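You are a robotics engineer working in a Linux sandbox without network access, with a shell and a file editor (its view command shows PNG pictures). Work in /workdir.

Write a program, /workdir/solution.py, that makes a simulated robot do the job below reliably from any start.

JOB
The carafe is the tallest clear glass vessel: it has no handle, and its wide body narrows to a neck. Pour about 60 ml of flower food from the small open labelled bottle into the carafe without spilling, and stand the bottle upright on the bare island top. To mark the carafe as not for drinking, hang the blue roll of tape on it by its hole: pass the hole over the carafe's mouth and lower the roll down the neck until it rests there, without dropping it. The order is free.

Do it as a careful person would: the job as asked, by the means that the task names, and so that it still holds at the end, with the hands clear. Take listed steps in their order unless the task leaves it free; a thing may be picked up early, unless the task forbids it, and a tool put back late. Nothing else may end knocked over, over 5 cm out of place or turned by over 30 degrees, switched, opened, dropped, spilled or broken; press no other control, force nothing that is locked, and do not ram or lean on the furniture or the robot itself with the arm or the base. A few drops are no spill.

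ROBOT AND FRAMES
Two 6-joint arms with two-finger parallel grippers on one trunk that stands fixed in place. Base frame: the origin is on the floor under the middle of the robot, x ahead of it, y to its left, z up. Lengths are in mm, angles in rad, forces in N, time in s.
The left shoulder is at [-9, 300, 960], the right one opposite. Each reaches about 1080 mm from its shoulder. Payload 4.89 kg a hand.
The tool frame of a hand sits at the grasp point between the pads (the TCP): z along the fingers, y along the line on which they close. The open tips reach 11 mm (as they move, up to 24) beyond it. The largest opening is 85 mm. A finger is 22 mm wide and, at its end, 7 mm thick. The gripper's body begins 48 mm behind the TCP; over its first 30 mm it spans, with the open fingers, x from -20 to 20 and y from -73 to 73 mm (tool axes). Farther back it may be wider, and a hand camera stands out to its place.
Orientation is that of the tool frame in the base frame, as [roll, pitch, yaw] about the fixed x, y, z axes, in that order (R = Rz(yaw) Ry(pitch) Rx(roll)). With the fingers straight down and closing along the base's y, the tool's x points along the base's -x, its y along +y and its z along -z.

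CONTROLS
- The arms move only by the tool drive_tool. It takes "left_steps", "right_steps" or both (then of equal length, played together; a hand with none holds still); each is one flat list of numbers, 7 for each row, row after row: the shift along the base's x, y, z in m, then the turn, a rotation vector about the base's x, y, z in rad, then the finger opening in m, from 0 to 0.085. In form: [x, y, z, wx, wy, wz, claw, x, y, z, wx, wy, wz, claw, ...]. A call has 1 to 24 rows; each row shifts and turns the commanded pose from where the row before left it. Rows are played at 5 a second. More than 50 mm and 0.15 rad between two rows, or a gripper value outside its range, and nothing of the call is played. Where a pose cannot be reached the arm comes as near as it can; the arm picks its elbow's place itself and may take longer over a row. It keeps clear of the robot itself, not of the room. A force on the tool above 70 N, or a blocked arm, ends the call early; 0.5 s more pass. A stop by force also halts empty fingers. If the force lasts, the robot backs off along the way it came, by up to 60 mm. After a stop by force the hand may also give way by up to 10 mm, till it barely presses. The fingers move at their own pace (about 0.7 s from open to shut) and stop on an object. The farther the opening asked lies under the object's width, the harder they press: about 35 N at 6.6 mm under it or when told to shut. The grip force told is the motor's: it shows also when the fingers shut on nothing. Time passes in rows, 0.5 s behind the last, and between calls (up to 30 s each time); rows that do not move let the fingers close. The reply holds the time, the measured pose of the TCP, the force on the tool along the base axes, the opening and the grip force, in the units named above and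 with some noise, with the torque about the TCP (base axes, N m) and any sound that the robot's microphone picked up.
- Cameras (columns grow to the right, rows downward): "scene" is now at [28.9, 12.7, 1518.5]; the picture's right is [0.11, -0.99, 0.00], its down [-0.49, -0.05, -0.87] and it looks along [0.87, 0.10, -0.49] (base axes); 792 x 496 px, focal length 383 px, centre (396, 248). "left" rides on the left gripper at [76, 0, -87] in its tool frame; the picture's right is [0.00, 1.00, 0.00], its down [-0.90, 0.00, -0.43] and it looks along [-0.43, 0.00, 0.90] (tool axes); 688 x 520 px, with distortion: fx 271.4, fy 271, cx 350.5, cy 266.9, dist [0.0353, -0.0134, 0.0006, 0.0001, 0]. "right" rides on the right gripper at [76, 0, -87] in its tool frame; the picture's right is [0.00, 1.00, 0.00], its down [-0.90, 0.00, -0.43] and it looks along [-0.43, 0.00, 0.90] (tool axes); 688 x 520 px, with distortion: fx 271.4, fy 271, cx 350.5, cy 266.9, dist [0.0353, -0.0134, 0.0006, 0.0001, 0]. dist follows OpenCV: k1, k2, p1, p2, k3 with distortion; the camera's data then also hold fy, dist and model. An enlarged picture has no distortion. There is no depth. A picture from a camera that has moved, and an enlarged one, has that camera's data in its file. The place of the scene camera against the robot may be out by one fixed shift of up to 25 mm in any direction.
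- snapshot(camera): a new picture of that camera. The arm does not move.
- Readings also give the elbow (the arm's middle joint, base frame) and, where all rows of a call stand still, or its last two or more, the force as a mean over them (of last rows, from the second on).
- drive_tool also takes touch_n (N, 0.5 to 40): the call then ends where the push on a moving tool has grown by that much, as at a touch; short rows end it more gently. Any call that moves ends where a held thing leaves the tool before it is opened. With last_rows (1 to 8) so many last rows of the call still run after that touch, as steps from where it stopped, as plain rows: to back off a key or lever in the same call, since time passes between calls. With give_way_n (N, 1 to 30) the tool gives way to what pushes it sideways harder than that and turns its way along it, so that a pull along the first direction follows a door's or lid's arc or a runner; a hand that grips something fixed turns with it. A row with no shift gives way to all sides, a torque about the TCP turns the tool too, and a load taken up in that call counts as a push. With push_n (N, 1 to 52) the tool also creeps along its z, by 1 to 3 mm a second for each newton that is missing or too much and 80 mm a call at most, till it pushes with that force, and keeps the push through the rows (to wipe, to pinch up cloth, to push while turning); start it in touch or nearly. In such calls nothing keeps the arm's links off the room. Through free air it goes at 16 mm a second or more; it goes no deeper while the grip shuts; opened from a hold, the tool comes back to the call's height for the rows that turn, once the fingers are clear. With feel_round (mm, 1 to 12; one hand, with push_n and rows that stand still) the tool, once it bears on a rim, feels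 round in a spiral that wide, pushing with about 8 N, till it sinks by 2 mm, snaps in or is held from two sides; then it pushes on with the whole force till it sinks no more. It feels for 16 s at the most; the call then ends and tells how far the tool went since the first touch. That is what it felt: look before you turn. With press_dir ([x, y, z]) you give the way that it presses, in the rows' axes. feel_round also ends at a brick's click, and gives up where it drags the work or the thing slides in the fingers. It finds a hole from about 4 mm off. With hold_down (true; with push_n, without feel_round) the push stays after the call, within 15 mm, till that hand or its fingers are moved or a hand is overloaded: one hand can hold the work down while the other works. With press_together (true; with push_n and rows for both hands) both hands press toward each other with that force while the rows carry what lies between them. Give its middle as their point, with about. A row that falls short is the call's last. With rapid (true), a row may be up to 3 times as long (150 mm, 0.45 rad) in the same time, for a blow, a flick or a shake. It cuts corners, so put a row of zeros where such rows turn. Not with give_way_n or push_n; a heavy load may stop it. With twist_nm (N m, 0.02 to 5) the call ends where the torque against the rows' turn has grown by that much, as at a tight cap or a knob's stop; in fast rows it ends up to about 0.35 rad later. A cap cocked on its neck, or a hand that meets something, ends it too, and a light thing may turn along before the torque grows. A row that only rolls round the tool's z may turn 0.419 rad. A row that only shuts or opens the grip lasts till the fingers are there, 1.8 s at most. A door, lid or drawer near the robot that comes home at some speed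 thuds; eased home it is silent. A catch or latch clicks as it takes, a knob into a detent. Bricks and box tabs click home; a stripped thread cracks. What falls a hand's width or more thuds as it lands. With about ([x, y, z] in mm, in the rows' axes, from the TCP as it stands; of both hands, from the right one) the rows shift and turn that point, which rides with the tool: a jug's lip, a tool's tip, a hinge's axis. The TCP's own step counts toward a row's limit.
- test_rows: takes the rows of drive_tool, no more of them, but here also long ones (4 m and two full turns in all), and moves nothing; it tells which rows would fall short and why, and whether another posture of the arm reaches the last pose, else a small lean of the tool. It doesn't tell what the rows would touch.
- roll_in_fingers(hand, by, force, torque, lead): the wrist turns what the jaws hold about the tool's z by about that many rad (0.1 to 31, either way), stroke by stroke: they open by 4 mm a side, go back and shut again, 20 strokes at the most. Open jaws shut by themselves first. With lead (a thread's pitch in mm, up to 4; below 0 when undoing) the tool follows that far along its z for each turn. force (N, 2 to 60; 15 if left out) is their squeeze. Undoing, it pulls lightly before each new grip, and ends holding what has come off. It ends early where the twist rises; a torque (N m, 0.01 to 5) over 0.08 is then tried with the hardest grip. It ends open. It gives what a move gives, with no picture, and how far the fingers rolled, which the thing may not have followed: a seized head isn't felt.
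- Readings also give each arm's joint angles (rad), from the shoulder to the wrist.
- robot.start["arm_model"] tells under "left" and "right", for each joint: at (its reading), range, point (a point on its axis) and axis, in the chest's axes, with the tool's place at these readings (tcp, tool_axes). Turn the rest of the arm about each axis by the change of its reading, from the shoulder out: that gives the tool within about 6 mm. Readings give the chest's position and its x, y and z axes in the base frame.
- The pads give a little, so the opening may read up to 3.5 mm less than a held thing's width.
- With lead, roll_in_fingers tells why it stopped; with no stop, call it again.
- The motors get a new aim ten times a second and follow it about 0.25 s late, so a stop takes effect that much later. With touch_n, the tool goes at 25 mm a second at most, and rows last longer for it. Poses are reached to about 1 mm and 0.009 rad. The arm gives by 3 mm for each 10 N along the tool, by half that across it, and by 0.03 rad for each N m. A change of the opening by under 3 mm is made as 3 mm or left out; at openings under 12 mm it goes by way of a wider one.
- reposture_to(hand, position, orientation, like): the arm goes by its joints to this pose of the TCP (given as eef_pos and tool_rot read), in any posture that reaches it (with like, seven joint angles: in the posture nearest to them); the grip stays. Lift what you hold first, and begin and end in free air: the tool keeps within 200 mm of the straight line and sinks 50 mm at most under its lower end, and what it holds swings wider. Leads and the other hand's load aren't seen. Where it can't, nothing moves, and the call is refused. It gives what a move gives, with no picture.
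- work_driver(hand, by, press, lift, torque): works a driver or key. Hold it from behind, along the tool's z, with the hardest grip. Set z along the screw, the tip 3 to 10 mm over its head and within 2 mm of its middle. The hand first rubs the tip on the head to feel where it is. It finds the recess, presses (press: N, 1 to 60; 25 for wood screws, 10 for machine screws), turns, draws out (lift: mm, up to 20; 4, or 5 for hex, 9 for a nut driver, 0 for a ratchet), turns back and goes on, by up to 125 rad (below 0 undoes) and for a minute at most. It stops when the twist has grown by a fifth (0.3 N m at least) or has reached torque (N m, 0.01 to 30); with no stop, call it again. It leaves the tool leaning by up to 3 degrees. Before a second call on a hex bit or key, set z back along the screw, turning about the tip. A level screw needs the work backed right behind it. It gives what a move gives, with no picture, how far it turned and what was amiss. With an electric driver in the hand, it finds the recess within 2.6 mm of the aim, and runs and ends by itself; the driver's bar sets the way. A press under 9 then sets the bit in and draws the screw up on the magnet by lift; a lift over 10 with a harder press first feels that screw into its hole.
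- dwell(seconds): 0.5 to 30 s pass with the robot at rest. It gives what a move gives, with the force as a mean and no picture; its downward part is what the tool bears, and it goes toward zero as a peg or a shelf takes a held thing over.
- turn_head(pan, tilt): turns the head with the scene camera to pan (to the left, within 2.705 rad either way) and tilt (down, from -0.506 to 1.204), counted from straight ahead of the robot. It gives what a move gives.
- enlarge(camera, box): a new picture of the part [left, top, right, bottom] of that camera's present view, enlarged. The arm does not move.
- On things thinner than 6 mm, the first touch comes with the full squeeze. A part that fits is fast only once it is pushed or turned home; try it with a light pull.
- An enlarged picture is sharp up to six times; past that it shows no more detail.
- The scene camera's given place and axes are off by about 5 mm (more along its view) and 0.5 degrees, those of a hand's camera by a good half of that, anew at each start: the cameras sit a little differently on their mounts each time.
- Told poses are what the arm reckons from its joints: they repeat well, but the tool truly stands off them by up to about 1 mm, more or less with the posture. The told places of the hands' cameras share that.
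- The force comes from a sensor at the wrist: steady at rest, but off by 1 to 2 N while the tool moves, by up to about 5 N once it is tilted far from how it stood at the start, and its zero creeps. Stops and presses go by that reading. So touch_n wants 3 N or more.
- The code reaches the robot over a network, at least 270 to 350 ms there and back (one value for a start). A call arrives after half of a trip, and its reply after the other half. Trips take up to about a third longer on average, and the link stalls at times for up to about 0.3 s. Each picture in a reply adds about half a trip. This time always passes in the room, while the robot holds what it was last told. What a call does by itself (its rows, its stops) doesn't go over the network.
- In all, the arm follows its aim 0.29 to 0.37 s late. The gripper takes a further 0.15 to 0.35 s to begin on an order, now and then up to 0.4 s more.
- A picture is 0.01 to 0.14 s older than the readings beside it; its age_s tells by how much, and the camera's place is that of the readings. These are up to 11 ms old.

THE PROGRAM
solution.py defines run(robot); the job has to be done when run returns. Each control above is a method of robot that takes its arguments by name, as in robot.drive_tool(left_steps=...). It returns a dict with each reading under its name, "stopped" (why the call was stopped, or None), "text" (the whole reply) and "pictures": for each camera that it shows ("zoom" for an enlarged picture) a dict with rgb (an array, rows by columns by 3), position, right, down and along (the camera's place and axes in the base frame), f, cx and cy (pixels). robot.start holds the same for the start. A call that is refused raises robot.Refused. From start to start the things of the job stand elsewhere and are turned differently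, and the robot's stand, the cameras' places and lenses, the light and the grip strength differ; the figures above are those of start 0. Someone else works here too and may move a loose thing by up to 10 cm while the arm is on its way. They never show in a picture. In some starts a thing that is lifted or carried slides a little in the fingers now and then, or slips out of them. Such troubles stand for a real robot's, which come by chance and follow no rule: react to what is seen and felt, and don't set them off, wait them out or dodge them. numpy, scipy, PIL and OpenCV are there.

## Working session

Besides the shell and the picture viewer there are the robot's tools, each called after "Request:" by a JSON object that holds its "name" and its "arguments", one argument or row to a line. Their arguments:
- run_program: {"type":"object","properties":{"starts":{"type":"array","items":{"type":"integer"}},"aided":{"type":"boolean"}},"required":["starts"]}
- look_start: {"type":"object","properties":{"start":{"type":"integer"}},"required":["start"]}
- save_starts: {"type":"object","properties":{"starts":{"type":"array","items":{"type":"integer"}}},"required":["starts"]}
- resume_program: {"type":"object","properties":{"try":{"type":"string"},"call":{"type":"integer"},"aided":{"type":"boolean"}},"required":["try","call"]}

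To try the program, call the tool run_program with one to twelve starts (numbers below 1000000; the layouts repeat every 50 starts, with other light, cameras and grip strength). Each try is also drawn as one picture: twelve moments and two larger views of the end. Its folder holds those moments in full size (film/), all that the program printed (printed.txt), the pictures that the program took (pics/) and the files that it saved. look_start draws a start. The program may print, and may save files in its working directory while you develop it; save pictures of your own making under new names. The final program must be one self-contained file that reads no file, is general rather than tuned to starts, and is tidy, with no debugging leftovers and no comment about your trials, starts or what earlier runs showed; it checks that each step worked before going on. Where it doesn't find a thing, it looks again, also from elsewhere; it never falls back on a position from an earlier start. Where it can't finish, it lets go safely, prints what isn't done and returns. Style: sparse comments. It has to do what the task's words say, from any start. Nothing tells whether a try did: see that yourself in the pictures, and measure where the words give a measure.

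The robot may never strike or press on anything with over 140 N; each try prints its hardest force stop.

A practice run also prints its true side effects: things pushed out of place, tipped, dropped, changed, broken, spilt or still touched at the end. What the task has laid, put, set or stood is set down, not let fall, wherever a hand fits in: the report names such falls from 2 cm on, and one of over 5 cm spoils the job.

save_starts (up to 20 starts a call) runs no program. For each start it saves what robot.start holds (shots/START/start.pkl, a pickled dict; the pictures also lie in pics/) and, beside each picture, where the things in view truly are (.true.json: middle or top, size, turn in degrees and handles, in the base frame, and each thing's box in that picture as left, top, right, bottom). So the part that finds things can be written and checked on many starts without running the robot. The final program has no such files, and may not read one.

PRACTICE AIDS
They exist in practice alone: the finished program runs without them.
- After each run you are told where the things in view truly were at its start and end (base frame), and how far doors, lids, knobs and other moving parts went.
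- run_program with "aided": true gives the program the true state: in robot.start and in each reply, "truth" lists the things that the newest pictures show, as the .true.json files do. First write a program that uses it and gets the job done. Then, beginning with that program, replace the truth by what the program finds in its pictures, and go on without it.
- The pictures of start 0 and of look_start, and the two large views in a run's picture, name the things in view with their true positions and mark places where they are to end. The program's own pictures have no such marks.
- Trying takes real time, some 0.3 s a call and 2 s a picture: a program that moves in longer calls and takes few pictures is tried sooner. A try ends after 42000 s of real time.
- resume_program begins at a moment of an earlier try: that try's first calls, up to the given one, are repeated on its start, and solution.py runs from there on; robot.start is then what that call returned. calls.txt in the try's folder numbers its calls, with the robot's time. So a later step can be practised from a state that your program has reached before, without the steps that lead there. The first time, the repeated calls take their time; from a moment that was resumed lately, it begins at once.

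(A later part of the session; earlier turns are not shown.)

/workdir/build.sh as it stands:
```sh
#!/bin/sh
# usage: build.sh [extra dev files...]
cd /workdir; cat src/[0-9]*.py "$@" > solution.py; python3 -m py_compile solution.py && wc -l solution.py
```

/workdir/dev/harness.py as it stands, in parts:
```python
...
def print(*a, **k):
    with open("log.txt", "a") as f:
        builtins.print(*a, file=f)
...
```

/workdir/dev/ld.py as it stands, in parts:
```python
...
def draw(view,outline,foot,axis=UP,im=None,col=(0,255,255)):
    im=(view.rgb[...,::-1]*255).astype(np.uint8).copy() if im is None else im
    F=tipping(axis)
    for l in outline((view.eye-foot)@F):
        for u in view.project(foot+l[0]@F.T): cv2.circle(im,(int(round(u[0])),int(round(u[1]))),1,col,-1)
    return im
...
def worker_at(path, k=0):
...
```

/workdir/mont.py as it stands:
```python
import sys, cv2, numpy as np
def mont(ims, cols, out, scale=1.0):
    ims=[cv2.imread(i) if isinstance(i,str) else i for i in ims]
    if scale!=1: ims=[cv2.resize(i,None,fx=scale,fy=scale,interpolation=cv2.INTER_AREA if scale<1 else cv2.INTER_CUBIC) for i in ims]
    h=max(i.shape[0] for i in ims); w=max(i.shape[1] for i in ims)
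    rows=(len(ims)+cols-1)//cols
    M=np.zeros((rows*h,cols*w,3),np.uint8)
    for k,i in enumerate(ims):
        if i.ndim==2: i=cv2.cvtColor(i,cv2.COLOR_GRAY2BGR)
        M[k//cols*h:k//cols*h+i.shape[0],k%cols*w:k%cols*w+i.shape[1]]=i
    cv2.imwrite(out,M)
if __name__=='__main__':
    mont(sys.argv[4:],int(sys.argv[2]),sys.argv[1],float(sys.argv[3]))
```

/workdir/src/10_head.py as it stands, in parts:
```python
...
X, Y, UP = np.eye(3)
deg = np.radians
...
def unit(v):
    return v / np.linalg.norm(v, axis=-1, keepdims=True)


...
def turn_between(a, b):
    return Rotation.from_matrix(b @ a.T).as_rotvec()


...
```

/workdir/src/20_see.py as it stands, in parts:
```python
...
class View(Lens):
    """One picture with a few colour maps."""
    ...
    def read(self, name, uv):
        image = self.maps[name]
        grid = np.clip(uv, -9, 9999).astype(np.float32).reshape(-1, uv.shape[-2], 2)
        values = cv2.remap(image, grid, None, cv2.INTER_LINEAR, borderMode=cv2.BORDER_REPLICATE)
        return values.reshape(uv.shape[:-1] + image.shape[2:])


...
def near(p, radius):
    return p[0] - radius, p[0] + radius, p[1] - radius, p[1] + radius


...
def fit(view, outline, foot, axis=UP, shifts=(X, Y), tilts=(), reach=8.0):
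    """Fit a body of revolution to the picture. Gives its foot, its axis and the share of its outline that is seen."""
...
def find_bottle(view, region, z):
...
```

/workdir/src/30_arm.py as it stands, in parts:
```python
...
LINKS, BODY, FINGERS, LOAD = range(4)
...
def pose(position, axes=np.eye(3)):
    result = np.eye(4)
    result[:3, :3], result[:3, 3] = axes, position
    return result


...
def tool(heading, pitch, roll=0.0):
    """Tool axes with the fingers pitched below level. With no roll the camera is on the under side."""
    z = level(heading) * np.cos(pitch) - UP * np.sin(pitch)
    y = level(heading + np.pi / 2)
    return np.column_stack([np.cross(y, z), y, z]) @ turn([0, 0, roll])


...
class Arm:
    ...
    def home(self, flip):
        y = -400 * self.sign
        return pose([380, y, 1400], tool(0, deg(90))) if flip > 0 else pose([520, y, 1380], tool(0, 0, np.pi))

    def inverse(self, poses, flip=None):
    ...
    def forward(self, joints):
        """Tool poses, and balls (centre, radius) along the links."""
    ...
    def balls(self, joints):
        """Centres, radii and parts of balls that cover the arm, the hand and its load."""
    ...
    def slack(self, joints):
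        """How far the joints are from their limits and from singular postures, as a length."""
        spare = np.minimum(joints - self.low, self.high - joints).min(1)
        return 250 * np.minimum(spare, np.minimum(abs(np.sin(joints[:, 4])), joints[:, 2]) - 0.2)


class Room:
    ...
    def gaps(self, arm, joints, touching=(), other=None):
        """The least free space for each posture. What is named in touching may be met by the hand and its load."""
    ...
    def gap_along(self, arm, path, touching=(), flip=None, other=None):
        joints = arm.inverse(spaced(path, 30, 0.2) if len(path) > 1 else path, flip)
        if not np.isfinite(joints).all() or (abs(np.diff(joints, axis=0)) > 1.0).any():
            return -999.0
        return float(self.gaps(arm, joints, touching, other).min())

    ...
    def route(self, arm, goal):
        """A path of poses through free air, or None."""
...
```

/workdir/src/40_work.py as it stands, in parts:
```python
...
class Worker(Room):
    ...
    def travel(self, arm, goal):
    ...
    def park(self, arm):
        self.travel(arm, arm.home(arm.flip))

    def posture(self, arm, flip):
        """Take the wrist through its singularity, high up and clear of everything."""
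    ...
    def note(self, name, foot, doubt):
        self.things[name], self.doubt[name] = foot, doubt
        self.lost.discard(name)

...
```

```bash
cd /workdir; python3 dev/sum.py 022; grep -v picture runs/022_start18/log.txt | cut -c1-130 | sed -n 27,75p; echo; grep -v picture runs/022_start11/log.txt | cut -c1-130 | sed -n 8,60p
```

```text
022_start3 off 4 sank [153] slide [0.3 0.9 1.2] w 16.9 24.8 53.6 seen 0.72  [138, 142, 60] ['Done.']
022_start4 off 4 sank [153] slide [0.8 0.7 0.9] w 16.3 24.8 54.4 seen 0.68  [161, 163, 60] ['Done.']
022_start5 off 4 sank [153] slide [0.4 0.6 0.9] w 16.8 24.8 53.1 seen 0.74  [139, 138, 60] ['Done.']
       Trouble: the bottle is not where it was
022_start6 off 1 sank [153] slide [0.6 0.4 1.8] w 19.1 24.9 53.1 seen 0.75  [163, 163, 60] ['Done.']
022_start7 off 3 sank [153] slide [0.6 0.4 2.1] w 16.9 24.7 53.6 seen 0.73  [144, 143, 60] ['Done.']
022_start9 off 4 sank [153] slide [0.9 0.5 1.2] w 18.9 24.8 53.9 seen 0.74  [148, 152, 60] ['Done.']
022_start10 off 2 sank [153] slide [0.6 0.9 2.2] w 19.2 25.0 54.7 seen 0.75  [127, 131, 60] ['Done.']
022_start11 off 4 sank [153] slide [0.4 0.6 0.6] w 19.2 19.2 24.8 seen 0.73   ['Not done: only about 0 ml of flower food are in the carafe.']
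       Trouble: the roll no longer lies where it was put
       Trouble: the bottle is not where it was
022_start13 off 4 sank [153] slide [0.6 1.1 1. ] w 19.5 24.8 53.6 seen 0.74  [129, 129, 60] ['Done.']
022_start15 off 3 sank [153] slide [0.6 0.3 1.4] w 19.2 24.8 53.2 seen 0.71  [132, 135, 60] ['Done.']
022_start17 off 3 sank [153] slide [0.4 1.1 1.8] w 18.5 24.8 53.1 seen 0.68  [150, 154, 60] ['Done.']
       Trouble: the roll is not where it was
022_start18 off 0 sank [] slide [0.6 0.6 0.3 0.3 0.3 0.5 1. ] w 16.4 19.1 19.1 16.4 19.1 18.7 53.8 seen 0.71   ['Not done: the roll of tape does not hang on the carafe; only about 0 ml of flower food are in the carafe.']
       Trouble: the left hand did not get where it was sent
       Trouble: the carafe is not where it was
   note roll [619.95 379.02 900.26] 4.0
   note roll [620.38 380.21 900.26] 4.0
   note roll [620.69 380.04 900.26] 4.0
  [51] stopped: stopped in row 8 (left hand): the force on the tool changed by as much as was asked; the commanded pose now lies o
touch True 900.0629721604862
      truth masking tape [621.0, 380.0, 913.0] 0 t 104.8
   in hand roll 0.76 [  0.3  -45.69  26.57] [  0.92   0.72 -57.28] 19.1
   camera shift [-2.08 -1.93 -0.49]
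      truth masking tape [622.0, 381.0, 943.0] 0 t 107.3
      truth masking tape [620.0, 380.0, 942.0] 0 t 109.2
   in hand roll 0.74 [ -0.22 -46.17  26.7 ] [  0.91   0.74 -57.28] 19.1
      truth masking tape [621.0, 381.0, 917.0] 0 t 112.0
  [59] stopped: stopped in row 6 (left hand): the force on the tool changed by as much as was asked; the commanded pose now lies o
      truth masking tape [620.0, 381.0, 913.0] 0 t 114.1
   in hand roll 0.74 [  0.09 -46.53  26.63] [  0.85   0.6  -57.29] 19.1
   note roll [619.47 380.48 900.06] 2.0
      truth masking tape [620.0, 381.0, 912.0] 0 t 116.5
Trouble: the left hand did not get where it was sent
   note roll [620.4  379.94 900.06] 4.0
   note roll [619.72 380.24 900.06] 4.0
   note roll [619.63 380.52 900.06] 4.0
  [82] stopped: stopped in row 8 (left hand): the force on the tool changed by as much as was asked; the commanded pose now lies o
touch True 900.0629721604862
      truth masking tape [620.0, 381.0, 913.0] 0 t 170.3
   in hand roll 0.76 [ -0.24 -46.38  26.86] [  0.69   0.37 -57.29] 19.1
   camera shift [-1.85 -1.9  -0.72]
      truth masking tape [620.0, 381.0, 943.0] 0 t 172.8
      truth masking tape [620.0, 380.0, 943.0] 0 t 174.8
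   in hand roll 0.74 [  0.07 -46.83  26.72] [  0.63   0.47 -57.29] 19.1
      truth masking tape [620.0, 380.0, 916.0] 0 t 177.5
  [90] stopped: stopped in row 6 (left hand): the force on the tool changed by as much as was asked; the commanded pose now lies o
      truth masking tape [621.0, 380.0, 913.0] 0 t 179.5
   in hand roll 0.74 [  0.1  -46.65  26.62] [  0.65   0.39 -57.29] 19.1
   note roll [620.39 379.93 900.06] 2.0
      truth masking tape [621.0, 380.0, 912.0] 0 t 182.0
Trouble: the left hand did not get where it was sent
   note roll [621.34 379.25 900.06] 4.0
   note roll [620.36 379.9  900.06] 4.0
   note roll [620.26 380.07 900.06] 4.0
  [113] stopped: stopped in row 8 (left hand): the force on the tool changed by as much as was asked; the commanded pose now lies 
touch True 900.0012844188049
      truth masking tape [621.0, 380.0, 913.0] 0 t 235.6
   in hand roll 0.74 [  0.05 -46.3   26.55] [  0.71   0.25 -57.29] 16.4
   camera shift [-1.89 -1.95 -0.47]
      truth masking tape [621.0, 381.0, 942.0] 0 t 238.1
      truth masking tape [621.0, 381.0, 943.0] 0 t 240.3
   in hand roll 0.73 [ -0.06 -46.29  27.  ] [  0.71   0.24 -57.29] 16.4
      truth masking tape [621.0, 381.0, 916.0] 0 t 242.9
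  [121] stopped: stopped in row 6 (left hand): the force on the tool changed by as much as was asked; the commanded pose now lies 

   note carafe [714.74 -79.88 900.  ] 4.0
   note roll [616.41 201.97 900.  ] 4.0
   note roll [618.99 204.99 900.  ] 4.0
   note roll [619.07 205.49 900.  ] 4.0
  [21] stopped: stopped in row 9 (left hand): the force on the tool changed by as much as was asked; the commanded pose now lies o
touch True 900.1629721604862
      truth masking tape [619.0, 206.0, 913.0] 0 t 44.4
   in hand roll 0.73 [  1.13 -47.49  31.05] [  0.29   0.52 -57.29] 19.2
   camera shift [-1.13  1.14 -3.91]
      truth masking tape [619.0, 206.0, 943.0] 1 t 47.0
      truth masking tape [570.0, 200.0, 943.0] 0 t 49.1
   in hand roll 0.74 [  0.13 -46.38  27.1 ] [  0.29   0.39 -57.29] 19.2
      truth masking tape [571.0, 200.0, 917.0] 0 t 52.0
  [29] stopped: stopped in row 6 (left hand): the force on the tool changed by as much as was asked; the commanded pose now lies o
      truth masking tape [570.0, 200.0, 913.0] 0 t 54.2
   in hand roll 0.73 [  0.2  -46.16  26.82] [  0.33   0.45 -57.29] 19.2
   note roll [570.12 200.37 900.16] 2.0
      truth masking tape [570.0, 200.0, 912.0] 0 t 56.9
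      truth masking tape [636.0, 220.0, 912.0] 0 t 77.0
   on the edge [35.49 -9.86  0.82] 0.4302023947238922
Trouble: the roll no longer lies where it was put
   note roll [634.04 219.39 900.16] 4.0
   note roll [635.77 219.58 900.16] 4.0
   note roll [635.55 219.4  900.16] 4.0
  [54] stopped: stopped in row 9 (left hand): the force on the tool changed by as much as was asked; the commanded pose now lies o
touch True 900.1629721604862
      truth masking tape [636.0, 219.0, 913.0] 0 t 113.9
   in hand roll 0.75 [ -0.15 -46.38  26.42] [  0.74   0.1  -57.29] 19.2
   camera shift [-0.98  1.17 -3.79]
      truth masking tape [636.0, 219.0, 943.0] 0 t 116.7
      truth masking tape [570.0, 220.0, 943.0] 0 t 119.0
   in hand roll 0.75 [  0.36 -46.13  26.77] [  0.69   0.05 -57.29] 19.2
      truth masking tape [570.0, 219.0, 917.0] 0 t 121.9
  [62] stopped: stopped in row 6 (left hand): the force on the tool changed by as much as was asked; the commanded pose now lies o
      truth masking tape [570.0, 219.0, 913.0] 0 t 124.0
   in hand roll 0.74 [  0.01 -46.17  26.47] [  0.73   0.13 -57.29] 19.2
   note roll [569.89 219.16 900.16] 2.0
      truth masking tape [570.0, 219.0, 912.0] 0 t 126.6
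   on the edge [0.74 0.01 0.66] 1.0
   on the edge [ 0.63 -0.02  0.45] 1.0
      truth masking tape [570.0, 219.0, 913.0] 0 t 154.2
   in hand roll 0.95 [ -0.36 -11.77  67.13] [ 0.15 57.3  -0.02] 24.8
   camera shift [-0.87  0.44 -3.3 ]
      truth masking tape [570.0, 219.0, 938.0] 0 t 157.0
   in hand roll 0.95 [ -0.1  -12.63  67.9 ] [ 0.06 57.3   0.16] 24.8
      truth masking tape [625.0, 219.0, 1227.0] 0 t 162.5
      truth masking tape [608.0, 10.0, 1227.0] 0 t 165.8
   in hand roll 0.94 [ -0.33 -12.88  67.73] [ 0.26 57.3   0.11] 24.8
   rim [717.41 -74.16 897.84] 1.0 elevation 0.08372983769196822
   note carafe [717.39 -74.2  900.16] 2.0
      truth masking tape [718.0, -75.0, 1188.0] 0 t 175.3
   in hand roll 0.94 [ -0.23 -12.51  67.6 ] [ 0.05 57.3   0.28] 24.8
      truth masking tape [718.0, -75.0, 1169.0] 0 t 178.0
```

```bash
cd /workdir && sed -n '/seat/,$p' runs/022_start11/log.txt | cut -c1-110 | head -40; echo; sed -n '/seat/,$p' runs/022_start5/log.txt | cut -c1-110 | head -18; echo; sed -n '/in hand bottle/,$p' runs/022_start18/log.txt | cut -c1-110 | head -24; sed -n 30,42p runs/022_start18/calls.txt
```

```text
   seat [  0.89  -0.59 152.97] [-0.27  0.25 57.29] 1.0
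  [105] picture enlarge right t 212.0
   note bottle [ 648.96 -288.42  900.16] 4.0
  [107] picture enlarge right t 214.3
   fill 125.29849241877828 0.92521071434021 [ 0.42 -2.12  4.02]
  [110] picture enlarge right t 224.5
   note bottle [ 645.2  -293.82  900.16] 4.0
  [112] picture enlarge right t 228.6
Trouble: the bottle is not where it was
  [116] picture enlarge right t 235.3
   note bottle [ 645.72 -293.75  900.16] 4.0
  [118] picture enlarge right t 237.8
   note bottle [ 645.01 -293.78  900.16] 4.0
  [120] picture enlarge right t 242.1
Trouble: the bottle is not where it was
  [124] picture enlarge right t 248.8
   note bottle [ 645.68 -293.77  900.16] 4.0
  [126] picture enlarge right t 251.3
   note bottle [ 644.93 -293.99  900.16] 4.0
  [128] picture enlarge right t 255.6
Trouble: the bottle is not where it was
  [132] picture enlarge right t 262.4
   note bottle [ 645.72 -293.7   900.16] 4.0
  [134] picture enlarge right t 264.9
   note bottle [ 644.55 -293.88  900.16] 4.0
  [136] picture enlarge right t 269.1
Trouble: the bottle is not where it was
  [140] picture enlarge right t 275.9
   note bottle [ 645.58 -293.74  900.16] 4.0
  [142] picture enlarge right t 278.4
   note bottle [ 644.75 -293.91  900.16] 4.0
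  [144] picture enlarge right t 282.7
Trouble: the bottle is not where it was
  [148] picture enlarge right t 289.4
   note bottle [ 645.62 -293.76  900.16] 4.0
  [150] picture enlarge right t 292.0
   note bottle [ 645.18 -294.    900.16] 4.0
  [152] picture enlarge right t 296.2
Trouble: the bottle is not where it was
Not done: only about 0 ml of flower food are in the carafe.

   seat [ -0.03  -0.57 152.83] [ 0.22  0.26 57.29] 1.0
  [71] picture enlarge right t 135.0
   note bottle [ 762.45 -325.44  900.38] 4.0
  [73] picture enlarge right t 137.1
   fill 139.23701607891067 0.9378216862678528 [-0.04 -0.79  1.24]
  [76] picture enlarge right t 147.1
   note bottle [ 772.68 -321.82  900.38] 4.0
Trouble: the bottle is not where it was
  [80] picture enlarge right t 153.2
   note bottle [ 773.64 -321.53  900.38] 4.0
  [82] picture enlarge right t 155.5
   note bottle [ 772.77 -321.59  900.38] 4.0
  [84] picture enlarge right t 159.5
   note bottle [ 773.35 -321.52  900.38] 4.0
  [86] picture enlarge right t 162.4
   note bottle [ 773.1  -321.6   900.38] 4.0
  [88] picture enlarge right t 165.0
   note bottle [ 772.12 -321.61  900.38] 4.0

   in hand bottle 0.78 [51.65  1.67 36.36] [-47.03   0.02 -32.72] 53.8
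   camera shift [ 1.68 -1.67  0.86]
      truth bottle of flower food [682.0, -127.0, 989.0] 0 t 428.3
  [210] picture enlarge right t 428.3
   in hand bottle 0.83 [53.39  0.04 37.37] [-47.01  -0.16 -32.75] 53.8
      truth bottle of flower food [682.0, -127.0, 1019.0] 0 t 430.7
      truth bottle of flower food [741.0, 55.0, 1141.0] 0 t 435.6
  [214] picture enlarge right t 435.6
   in hand bottle 0.76 [52.97 -0.23 37.54] [-46.89   0.01 -32.93] 53.8
  [216] picture enlarge left t 440.5
   carafe [-0.04 -2.86  5.3 ] 0.3626919686794281
Trouble: the carafe is not where it was
  [218] picture enlarge left t 445.0
   note carafe [672.48 170.54 900.26] 4.0
      truth bottle of flower food [736.0, 55.0, 1141.0] 0 t 449.9
  [221] picture enlarge right t 449.9
   in hand bottle 0.77 [53.15  0.17 37.34] [-47.04  -0.11 -32.71] 53.8
  [223] picture enlarge left t 454.9
   carafe [ 5.6  -2.79  5.07] 0.35481277108192444
Trouble: the carafe is not where it was
      truth bottle of flower food [736.0, 56.0, 1141.0] 0 t 459.3
  [225] picture enlarge left t 459.3
   note carafe [672.5  170.51 900.26] 4.0
  [228] picture enlarge right t 464.4
30 53.8 s enlarge
31 55.7 s drive_tool
32 57.5 s drive_tool
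33 60.1 s drive_tool
34 64.5 s drive_tool
35 66.6 s reposture_to
36 67.9 s drive_tool
37 71.1 s drive_tool
38 72.9 s drive_tool
39 74.2 s drive_tool
40 77.4 s drive_tool
41 79.5 s reposture_to
42 83.5 s drive_tool
```

```bash
cd /workdir && cat > /tmp/a.py <<'E'
exec(open('/workdir/dev/ld.py').read())
ims=[]
for run,ids,T in (('022_start11',(105,107,110,112),(648,-290)),('022_start5',(71,73,76,84),(768,-324))):
  for i in ids:
    pic,state,things,loads=pickle.load(open(f'/workdir/runs/{run}/p{i:03d}.pkl','rb'))
    v=View(pic); T3=np.r_[T,900.]
    f,a,s=fit(v,bottle_outline,T3,shifts=(X,Y,UP))
    print(run,i,'free',f-T3,round(s,2),'in cam',(f-T3)@v.axes.T,'find',find_bottle(v,near(things['bottle'],18),900.), 'elev',np.degrees(np.arcsin(unit(v.eye-T3-50*UP)[2])).round(), np.linalg.norm(v.eye-T3-50*UP).round())
    ims.append(draw(v,bottle_outline,f))
mont(ims,4,'/workdir/v/m.png',.6)
E
python3 /tmp/a.py
```

```text
022_start11 105 free [ 1.2 -0.6  4.6] 0.91 in cam [-2.7 -0.1 -4. ] find [ 649.  -288.3  900. ] elev 48.0 300.0
022_start11 107 free [ 1.4 -0.5  4.2] 0.93 in cam [-2.4 -0.3 -3.7] find [ 649.1 -288.6  900. ] elev 49.0 255.0
022_start11 110 free [-2.7 -3.8 -0. ] 0.9 in cam [-3.1 -0.6 -3.4] find [ 645.3 -293.8  900. ] elev 20.0 233.0
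022_start11 112 free [-2.5 -3.6 -0.5] 0.82 in cam [-3.  -1.  -3.1] find None elev 13.0 176.0
022_start5 71 free [-5.5 -2.2  2. ] 0.93 in cam [-0.1  6.1 -1.1] find [ 762.4 -325.3  900. ] elev 48.0 299.0
022_start5 73 free [-5.6 -2.3  1.7] 0.94 in cam [ 0.2  6.2 -0.9] find [ 762.4 -325.5  900. ] elev 48.0 256.0
022_start5 76 free [0.5 1.6 6.8] 0.87 in cam [ 1.5  6.9 -0.4] find [ 772.9 -321.8  900. ] elev 19.0 240.0
022_start5 84 free [1.2 1.9 7. ] 0.8 in cam [1.8 7.1 0.3] find [ 773.6 -321.5  900. ] elev 14.0 168.0
```

View /workdir/v/m.png

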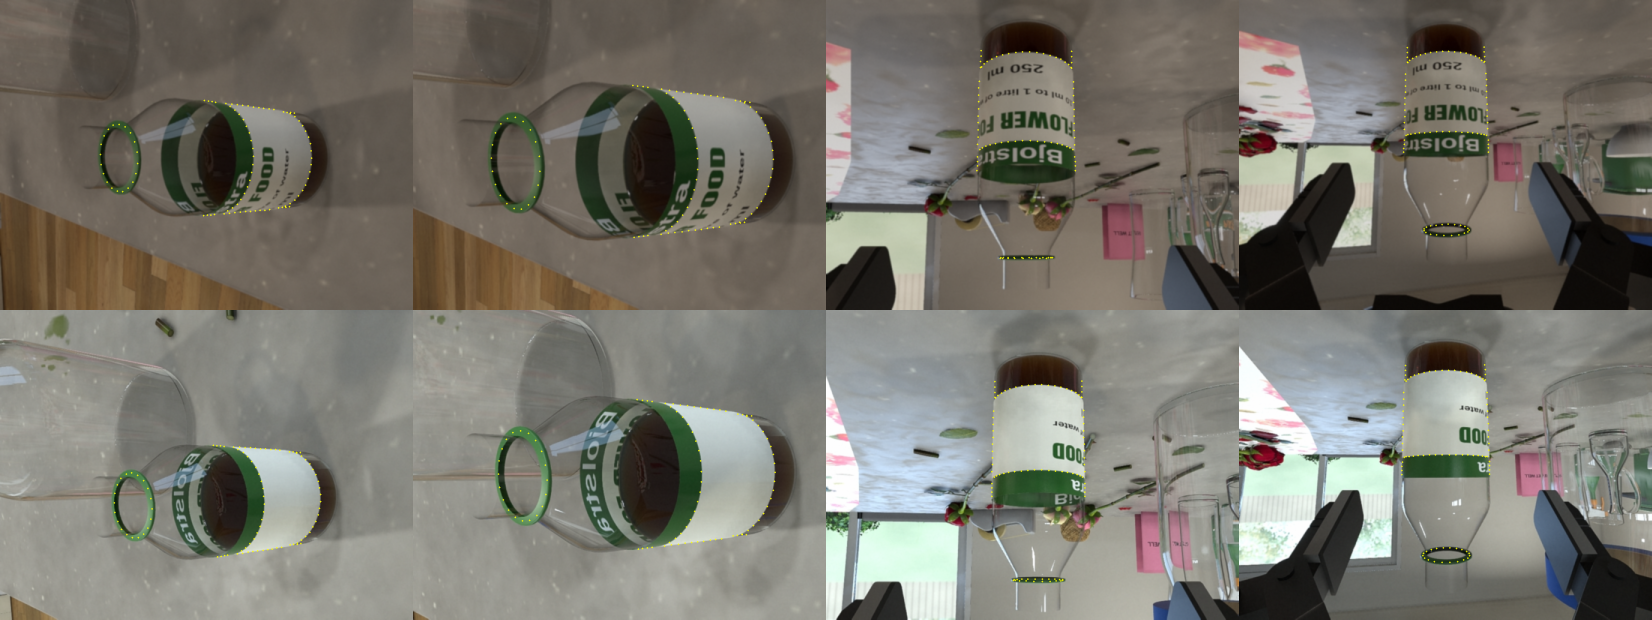

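```bash
cd /workdir && cat > /tmp/a.py <<'E'
exec(open('/workdir/dev/ld.py').read())
np.set_printoptions(precision=2)
w=worker_at('/workdir/runs/022_start18/p030.pkl',18)
w.edge=np.array([598,0,900.]); a=w.left; a.load=None; a.claw=50; w.note('roll',np.array([620,380,900.]),2)
j=a.inverse(a.home(-1),-1)[0]; a.joints=np.r_[j[:4],-0.45,0.6]; a.pose=a.forward(a.joints)[0][0]; a.flip=-1
g=pose([620-68-60,380,913],tool(0,0,deg(90)))
p=w.route(a,g); J=a.inverse(p); G=w.gaps(a,J)
for i in range(0,len(p),max(1,len(p)//25)): print(p[i][:3,3].round(),J[i],G[i].round())
print(a.low,a.high)
ims=[]
for i in (216,223):
    pic,state,things,loads=pickle.load(open(f'/workdir/runs/022_start18/p{i:03d}.pkl','rb'))
    v=View(pic); f,_,s=fit(v,carafe_outline,things['carafe'],shifts=(X,Y,UP)); ims.append(draw(v,carafe_outline,f))
mont(ims,2,'/workdir/v/m.png',.9)
E
python3 /tmp/a.py
```

```text
[ 484.  273. 1380.] [-0.57 -0.47  1.67 -0.37 -0.45  0.6 ] 59.0
[ 484.  277. 1361.] [-0.58 -0.5   1.75 -0.3  -0.46  0.66] 62.0
[ 485.  282. 1341.] [-0.58 -0.53  1.82 -0.24 -0.48  0.72] 65.0
[ 485.  286. 1322.] [-0.59 -0.55  1.89 -0.18 -0.5   0.77] 69.0
[ 485.  291. 1302.] [-0.59 -0.57  1.95 -0.12 -0.51  0.83] 73.0
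[ 486.  295. 1283.] [-0.6  -0.59  2.01 -0.06 -0.53  0.88] 77.0
[ 486.  300. 1263.] [-0.6  -0.61  2.07 -0.01 -0.55  0.92] 80.0
[ 486.  304. 1244.] [-0.6  -0.62  2.13  0.04 -0.57  0.97] 82.0
[ 487.  309. 1224.] [-0.61 -0.63  2.19  0.09 -0.6   1.01] 85.0
[ 487.  313. 1205.] [-0.61 -0.64  2.24  0.14 -0.62  1.05] 85.0
[ 487.  318. 1185.] [-0.61 -0.64  2.29  0.2  -0.64  1.09] 84.0
[ 488.  322. 1166.] [-0.61 -0.64  2.34  0.25 -0.67  1.13] 82.0
[ 488.  326. 1146.] [-0.61 -0.63  2.39  0.3  -0.69  1.17] 81.0
[ 488.  331. 1127.] [-0.6  -0.62  2.44  0.35 -0.72  1.2 ] 79.0
[ 489.  335. 1108.] [-0.6  -0.6   2.48  0.41 -0.74  1.24] 78.0
[ 489.  340. 1088.] [-0.6  -0.58  2.53  0.47 -0.77  1.27] 67.0
[ 489.  344. 1069.] [-0.6  -0.55  2.57  0.53 -0.8   1.31] 55.0
[ 490.  349. 1049.] [-0.59 -0.51  2.6   0.6  -0.82  1.34] 44.0
[ 490.  353. 1030.] [-0.59 -0.46  2.64  0.67 -0.85  1.38] 35.0
[ 490.  358. 1010.] [-0.58 -0.41  2.67  0.75 -0.88  1.41] 28.0
[491. 362. 991.] [-0.58 -0.34  2.7   0.84 -0.91  1.44] 23.0
[491. 367. 971.] [-0.57 -0.26  2.73  0.94 -0.93  1.47] 21.0
[491. 371. 952.] [-0.57 -0.17  2.75  1.04 -0.96  1.51] 22.0
[492. 376. 932.] [-0.56 -0.07  2.77  1.14 -0.99  1.54] 23.0
[492. 380. 913.] [-0.56  0.04  2.78  1.25 -1.02  1.57] 20.0
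[-2.97 -1.66  0.03 -1.15 -2.97 -3.05] [2.97 1.95 2.86 4.76 2.97 3.05]
```

View /workdir/v/m.png

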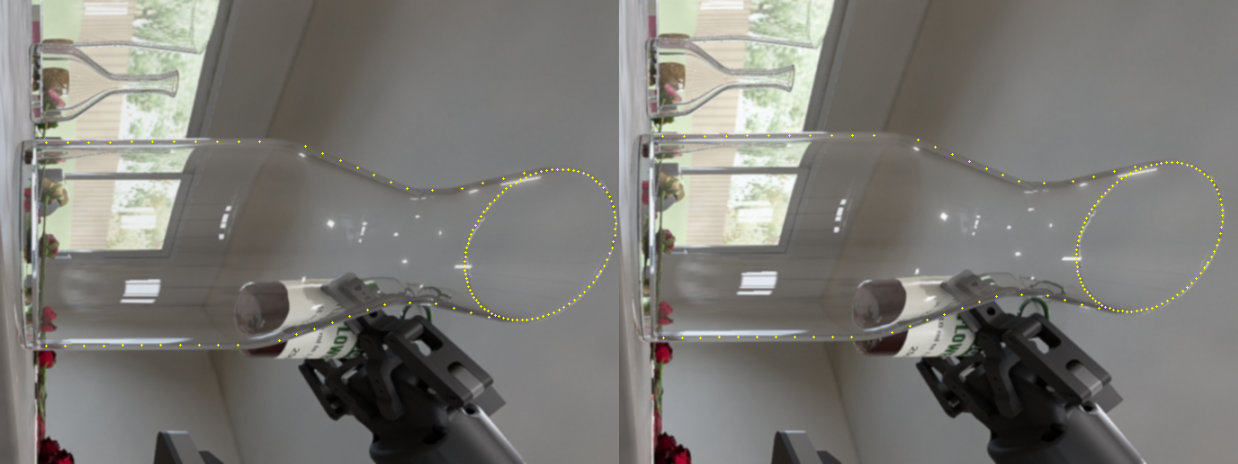

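```bash
cd /workdir && cat > dev/e6.py <<'E'
def run(robot):
    w=Worker(robot); a=w.left
    w.edge=np.array([700.,0,900])
    for n in w.shapes: w.lost.add(n)
    w.park(w.left); w.park(w.right); w.posture(a,-1); a.claw=50
    start=pose([520,300,1150],tool(0,0,deg(90))); w.travel(a,start)
    for x in (440,465,492):
      for y in (140,220,300,380,440):
        for h in (-25,0,25):
          for z in (913,980):
            g=pose([x,y,z],tool(deg(h),0,deg(90))); j=a.inverse(g)
            if not np.isfinite(j).all(): continue
            c,r,p=a.balls(j); own=np.linalg.norm(c[:,:,None]-c[:,None,:10],axis=-1)-r[:10]
            o=(own.min(2)-r)[0]
            wl=(np.linalg.norm(c[0,11:15,None]-c[0,None,:4],axis=-1)-r[:4]-r[11:15,None]).min(1)
            row=[*(g[:3,3]-a.pose[:3,3])/1000,*turn_between(a.pose[:3,:3],g[:3,:3]),0.05]
            t=robot.test_rows(left_steps=[float(v) for v in row])
            print(x,y,z,h,j[0],'own',o[p>LINKS].min().round(),'wrist',wl.round(),'slack',a.slack(j).round(),t['text'][:260].replace('\n',' '))
E
./build.sh dev/harness.py dev/e6.py
```

```text
1393 solution.py
```

Request:
{"name": "run_program", "arguments": {
  "starts": [12],
  "aided": true
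}}

```text
start 12: the program ran to its end; ended at 49 s after 95 calls; force stops 0; side effects: none; picture: runs/023_start12/film.png
truly, at the start (base frame, mm): bottle of flower food middle [925.0, -62.0, 974.0], turned 47.0 degrees; carafe middle [777.0, -62.0, 1025.0], turned 10.0 degrees; island top top [1110.0, 150.0, 900.0], turned -90.0 degrees; masking tape middle [810.0, 253.0, 912.0], turned -118.0 degrees
truly, at the end (base frame, mm): bottle of flower food middle [925.0, -62.0, 974.0], turned 47.0 degrees; carafe middle [777.0, -62.0, 1025.0], turned 10.0 degrees; island top top [1110.0, 150.0, 900.0], turned -90.0 degrees; masking tape middle [810.0, 253.0, 912.0], turned -118.0 degrees
```

```bash
cd /workdir && head -2 runs/023_start12/log.txt; wc -l runs/023_start12/log.txt; awk '$3==913' runs/023_start12/log.txt | sed 's/\[[^]]*\] own/own/' | cut -c1-190
```

```text
      truth bottle of flower food [925.0, -62.0, 974.0] 0 t 2.4
      truth carafe [777.0, -62.0, 1025.0] 0 t 2.4
93 runs/023_start12/log.txt
440 140 913 -25 own 67.0 wrist [129.  81.  66.  79.] slack [56.] every row is in reach
440 140 913 0 own 112.0 wrist [183. 145. 134. 150.] slack [108.] every row is in reach
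440 140 913 25 own 85.0 wrist [248. 217. 203. 233.] slack [22.] left hand would fall short: row 1 (row 1: the arm would meet the robot's body; short by 46.0 mm and 0.07 rad; no clear posture
440 220 913 -25 own 9.0 wrist [94. 35. 14. 12.] slack [15.] left hand would fall short: row 1 (row 1: the arm would meet the robot's body; short by 63.0 mm and 0.105 rad; no clear posture re
440 220 913 0 own 72.0 wrist [132.  84.  69.  83.] slack [58.] every row is in reach
440 220 913 25 own 94.0 wrist [207. 171. 157. 176.] slack [60.] every row is in reach
440 300 913 -25 own -18.0 wrist [ 73.   3. -15. -29.] slack [-9.] left hand would fall short: row 1 (row 1: the arm would meet the robot's body; short by 103.0 mm and 0.175 rad; no clear pos
440 300 913 0 own -3.0 wrist [91. 30.  8.  5.] slack [11.] left hand would fall short: row 1 (row 1: the arm would meet the robot's body; short by 51.0 mm and 0.0 rad; no clear posture reach
440 300 913 25 own 104.0 wrist [155. 111.  99. 117.] slack [81.] every row is in reach
440 380 913 -25 own -42.0 wrist [116.  63.  74.   7.] slack [-19.] left hand would fall short: row 1 (row 1: the arm would meet the robot's body; short by 115.0 mm and 0.192 rad; no clear po
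440 380 913 0 own -53.0 wrist [ 58. -21. -36. -67.] slack [-29.] left hand would fall short: row 1 (row 1: the arm would meet the robot's body; short by 115.0 mm and 0.0 rad; no clear postur
440 380 913 25 own 39.0 wrist [112.  58.  41.  48.] slack [37.] every row is in reach
440 440 913 -25 own -17.0 wrist [132.  84.  96.  32.] slack [10.] left hand would fall short: row 1 (row 1: the arm would meet the robot's body; short by 108.0 mm and 0.157 rad; another post
440 440 913 0 own -54.0 wrist [ 55. -27. -41. -80.] slack [-35.] left hand would fall short: row 1 (row 1: the arm would meet the robot's body; short by 139.0 mm and 0.0 rad; no clear postur
440 440 913 25 own -6.0 wrist [89. 27.  6.  1.] slack [9.] left hand would fall short: row 1 (row 1: the arm would meet the robot's body; short by 75.0 mm and 0.105 rad; no clear posture rea
465 140 913 -25 own 88.0 wrist [142.  96.  82.  99.] slack [69.] every row is in reach
465 140 913 0 own 113.0 wrist [192. 155. 145. 160.] slack [117.] every row is in reach
465 140 913 25 own 87.0 wrist [254. 223. 210. 239.] slack [33.] left hand would fall short: row 1 (row 1: the arm would meet the robot's body; short by 33.0 mm and 0.052 rad; no clear postur
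465 220 913 -25 own 36.0 wrist [108.  54.  36.  42.] slack [33.] every row is in reach
465 220 913 0 own 89.0 wrist [143.  97.  83. 101.] slack [69.] every row is in reach
465 220 913 25 own 96.0 wrist [216. 181. 165. 186.] slack [70.] every row is in reach
465 300 913 -25 own 14.0 wrist [93. 33. 12. 10.] slack [14.] left hand would fall short: row 1 (row 1: the arm would meet the robot's body; short by 61.0 mm and 0.105 rad; no clear posture r
465 300 913 0 own 22.0 wrist [103.  47.  29.  32.] slack [27.] every row is in reach
465 300 913 25 own 105.0 wrist [166. 125. 113. 130.] slack [92.] every row is in reach
465 380 913 -25 own 33.0 wrist [99. 42. 22. 23.] slack [-36.] every row is in reach
465 380 913 0 own -19.0 wrist [ 78.  11.  -8. -19.] slack [-3.] left hand would fall short: row 1 (row 1: the arm would meet the robot's body; short by 91.0 mm and 0.0 rad; no clear posture 
465 380 913 25 own 62.0 wrist [125.  76.  60.  72.] slack [52.] every row is in reach
465 440 913 -25 own 7.0 wrist [145. 100. 111.  50.] slack [-26.] every row is in reach
465 440 913 0 own -18.0 wrist [ 75.   7. -12. -25.] slack [-6.] left hand would fall short: row 1 (row 1: the arm would meet the robot's body; short by 119.0 mm and 0.0 rad; no clear posture
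465 440 913 25 own 23.0 wrist [104.  48.  29.  33.] slack [28.] every row is in reach
492 140 913 -25 own 110.0 wrist [157. 114. 102. 120.] slack [83.] every row is in reach
492 140 913 0 own 114.0 wrist [204. 168. 155. 172.] slack [127.] every row is in reach
492 140 913 25 own 90.0 wrist [261. 231. 218. 246.] slack [43.] left hand would fall short: row 1 (row 1: the arm would meet the robot's body; short by 19.0 mm and 0.035 rad; no clear postur
492 220 913 -25 own 64.0 wrist [125.  76.  60.  72.] slack [52.] every row is in reach
492 220 913 0 own 109.0 wrist [156. 113. 100. 119.] slack [82.] every row is in reach
492 220 913 25 own 98.0 wrist [224. 190. 174. 199.] slack [80.] every row is in reach
492 300 913 -25 own 46.0 wrist [111.  57.  40.  46.] slack [36.] every row is in reach
492 300 913 0 own 49.0 wrist [119.  67.  51.  61.] slack [45.] every row is in reach
492 300 913 25 own 107.0 wrist [180. 141. 130. 146.] slack [105.] every row is in reach
492 380 913 -25 own 62.0 wrist [117.  65.  48.  57.] slack [-0.] every row is in reach
492 380 913 0 own 15.0 wrist [98. 40. 20. 21.] slack [20.] left hand would fall short: row 1 (row 1: the arm would meet the robot's body; short by 29.0 mm and 0.0 rad; no clear posture reach
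492 380 913 25 own 88.0 wrist [141.  95.  81.  98.] slack [68.] every row is in reach
492 440 913 -25 own 94.0 wrist [133.  86.  71.  86.] slack [-41.] every row is in reach
492 440 913 0 own 16.0 wrist [96. 37. 17. 16.] slack [18.] left hand would fall short: row 1 (row 1: the arm would meet the robot's body; short by 66.0 mm and 0.0 rad; another posture of the
492 440 913 25 own 54.0 wrist [121.  70.  54.  65.] slack [47.] every row is in reach
```

```bash
cd /workdir && cat > dev/e6.py <<'E'
def run(robot):
    w=Worker(robot); rng=np.random.default_rng(0); out=[]
    w.edge=np.array([550.,0,900])
    for n in w.shapes: w.lost.add(n)
    w.park(w.left); w.park(w.right)
    for a,flip in ((w.left,1),(w.right,1),(w.left,-1)):
        w.posture(a,flip); w.park(a); n=0
        while n<220:
            g=pose([rng.uniform(380,750),a.sign*rng.uniform(-450,250),rng.uniform(900,1400)],tool(deg(rng.uniform(-70,70)),deg(rng.uniform(0,90) if flip>0 else rng.uniform(-10,15)),deg(rng.choice([0,90,-90,180]))))
            j=a.inverse(g)
            if w.gaps(a,j)[0]<5: continue
            c,r,p=a.balls(j); trunk=(np.hypot(c[0,:,0],c[0,:,1])-r)[2:]
            if trunk.min()>170 and rng.random()<0.85: continue
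            n+=1
            row=[*(g[:3,3]-a.pose[:3,3])/1000,*turn_between(a.pose[:3,:3],g[:3,:3]),0.085]
            t=robot.test_rows(**{a.side+'_steps':[float(v) for v in row]})
            out.append((a.side,flip,g,j,c[0],r,p,w.gap_along(a,[a.pose,g]),w.gaps(a,j)[0],t['text']))
    pickle.dump(out,open('tests.pkl','wb'))
E
./build.sh dev/harness.py dev/e6.py
```

```text
1393 solution.py
```

Request:
{"name": "run_program", "arguments": {
  "starts": [12],
  "aided": true
}}

```text
start 12: the program ran to its end; ended at 268 s after 667 calls; force stops 0; side effects: none; picture: runs/024_start12/film.png
truly, at the start (base frame, mm): bottle of flower food middle [925.0, -62.0, 974.0], turned 47.0 degrees; carafe middle [777.0, -62.0, 1025.0], turned 10.0 degrees; island top top [1110.0, 150.0, 900.0], turned -90.0 degrees; masking tape middle [810.0, 253.0, 912.0], turned -118.0 degrees
truly, at the end (base frame, mm): bottle of flower food middle [925.0, -62.0, 974.0], turned 47.0 degrees; carafe middle [777.0, -62.0, 1025.0], turned 10.0 degrees; island top top [1110.0, 150.0, 900.0], turned -90.0 degrees; masking tape middle [810.0, 253.0, 912.0], turned -118.0 degrees
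```

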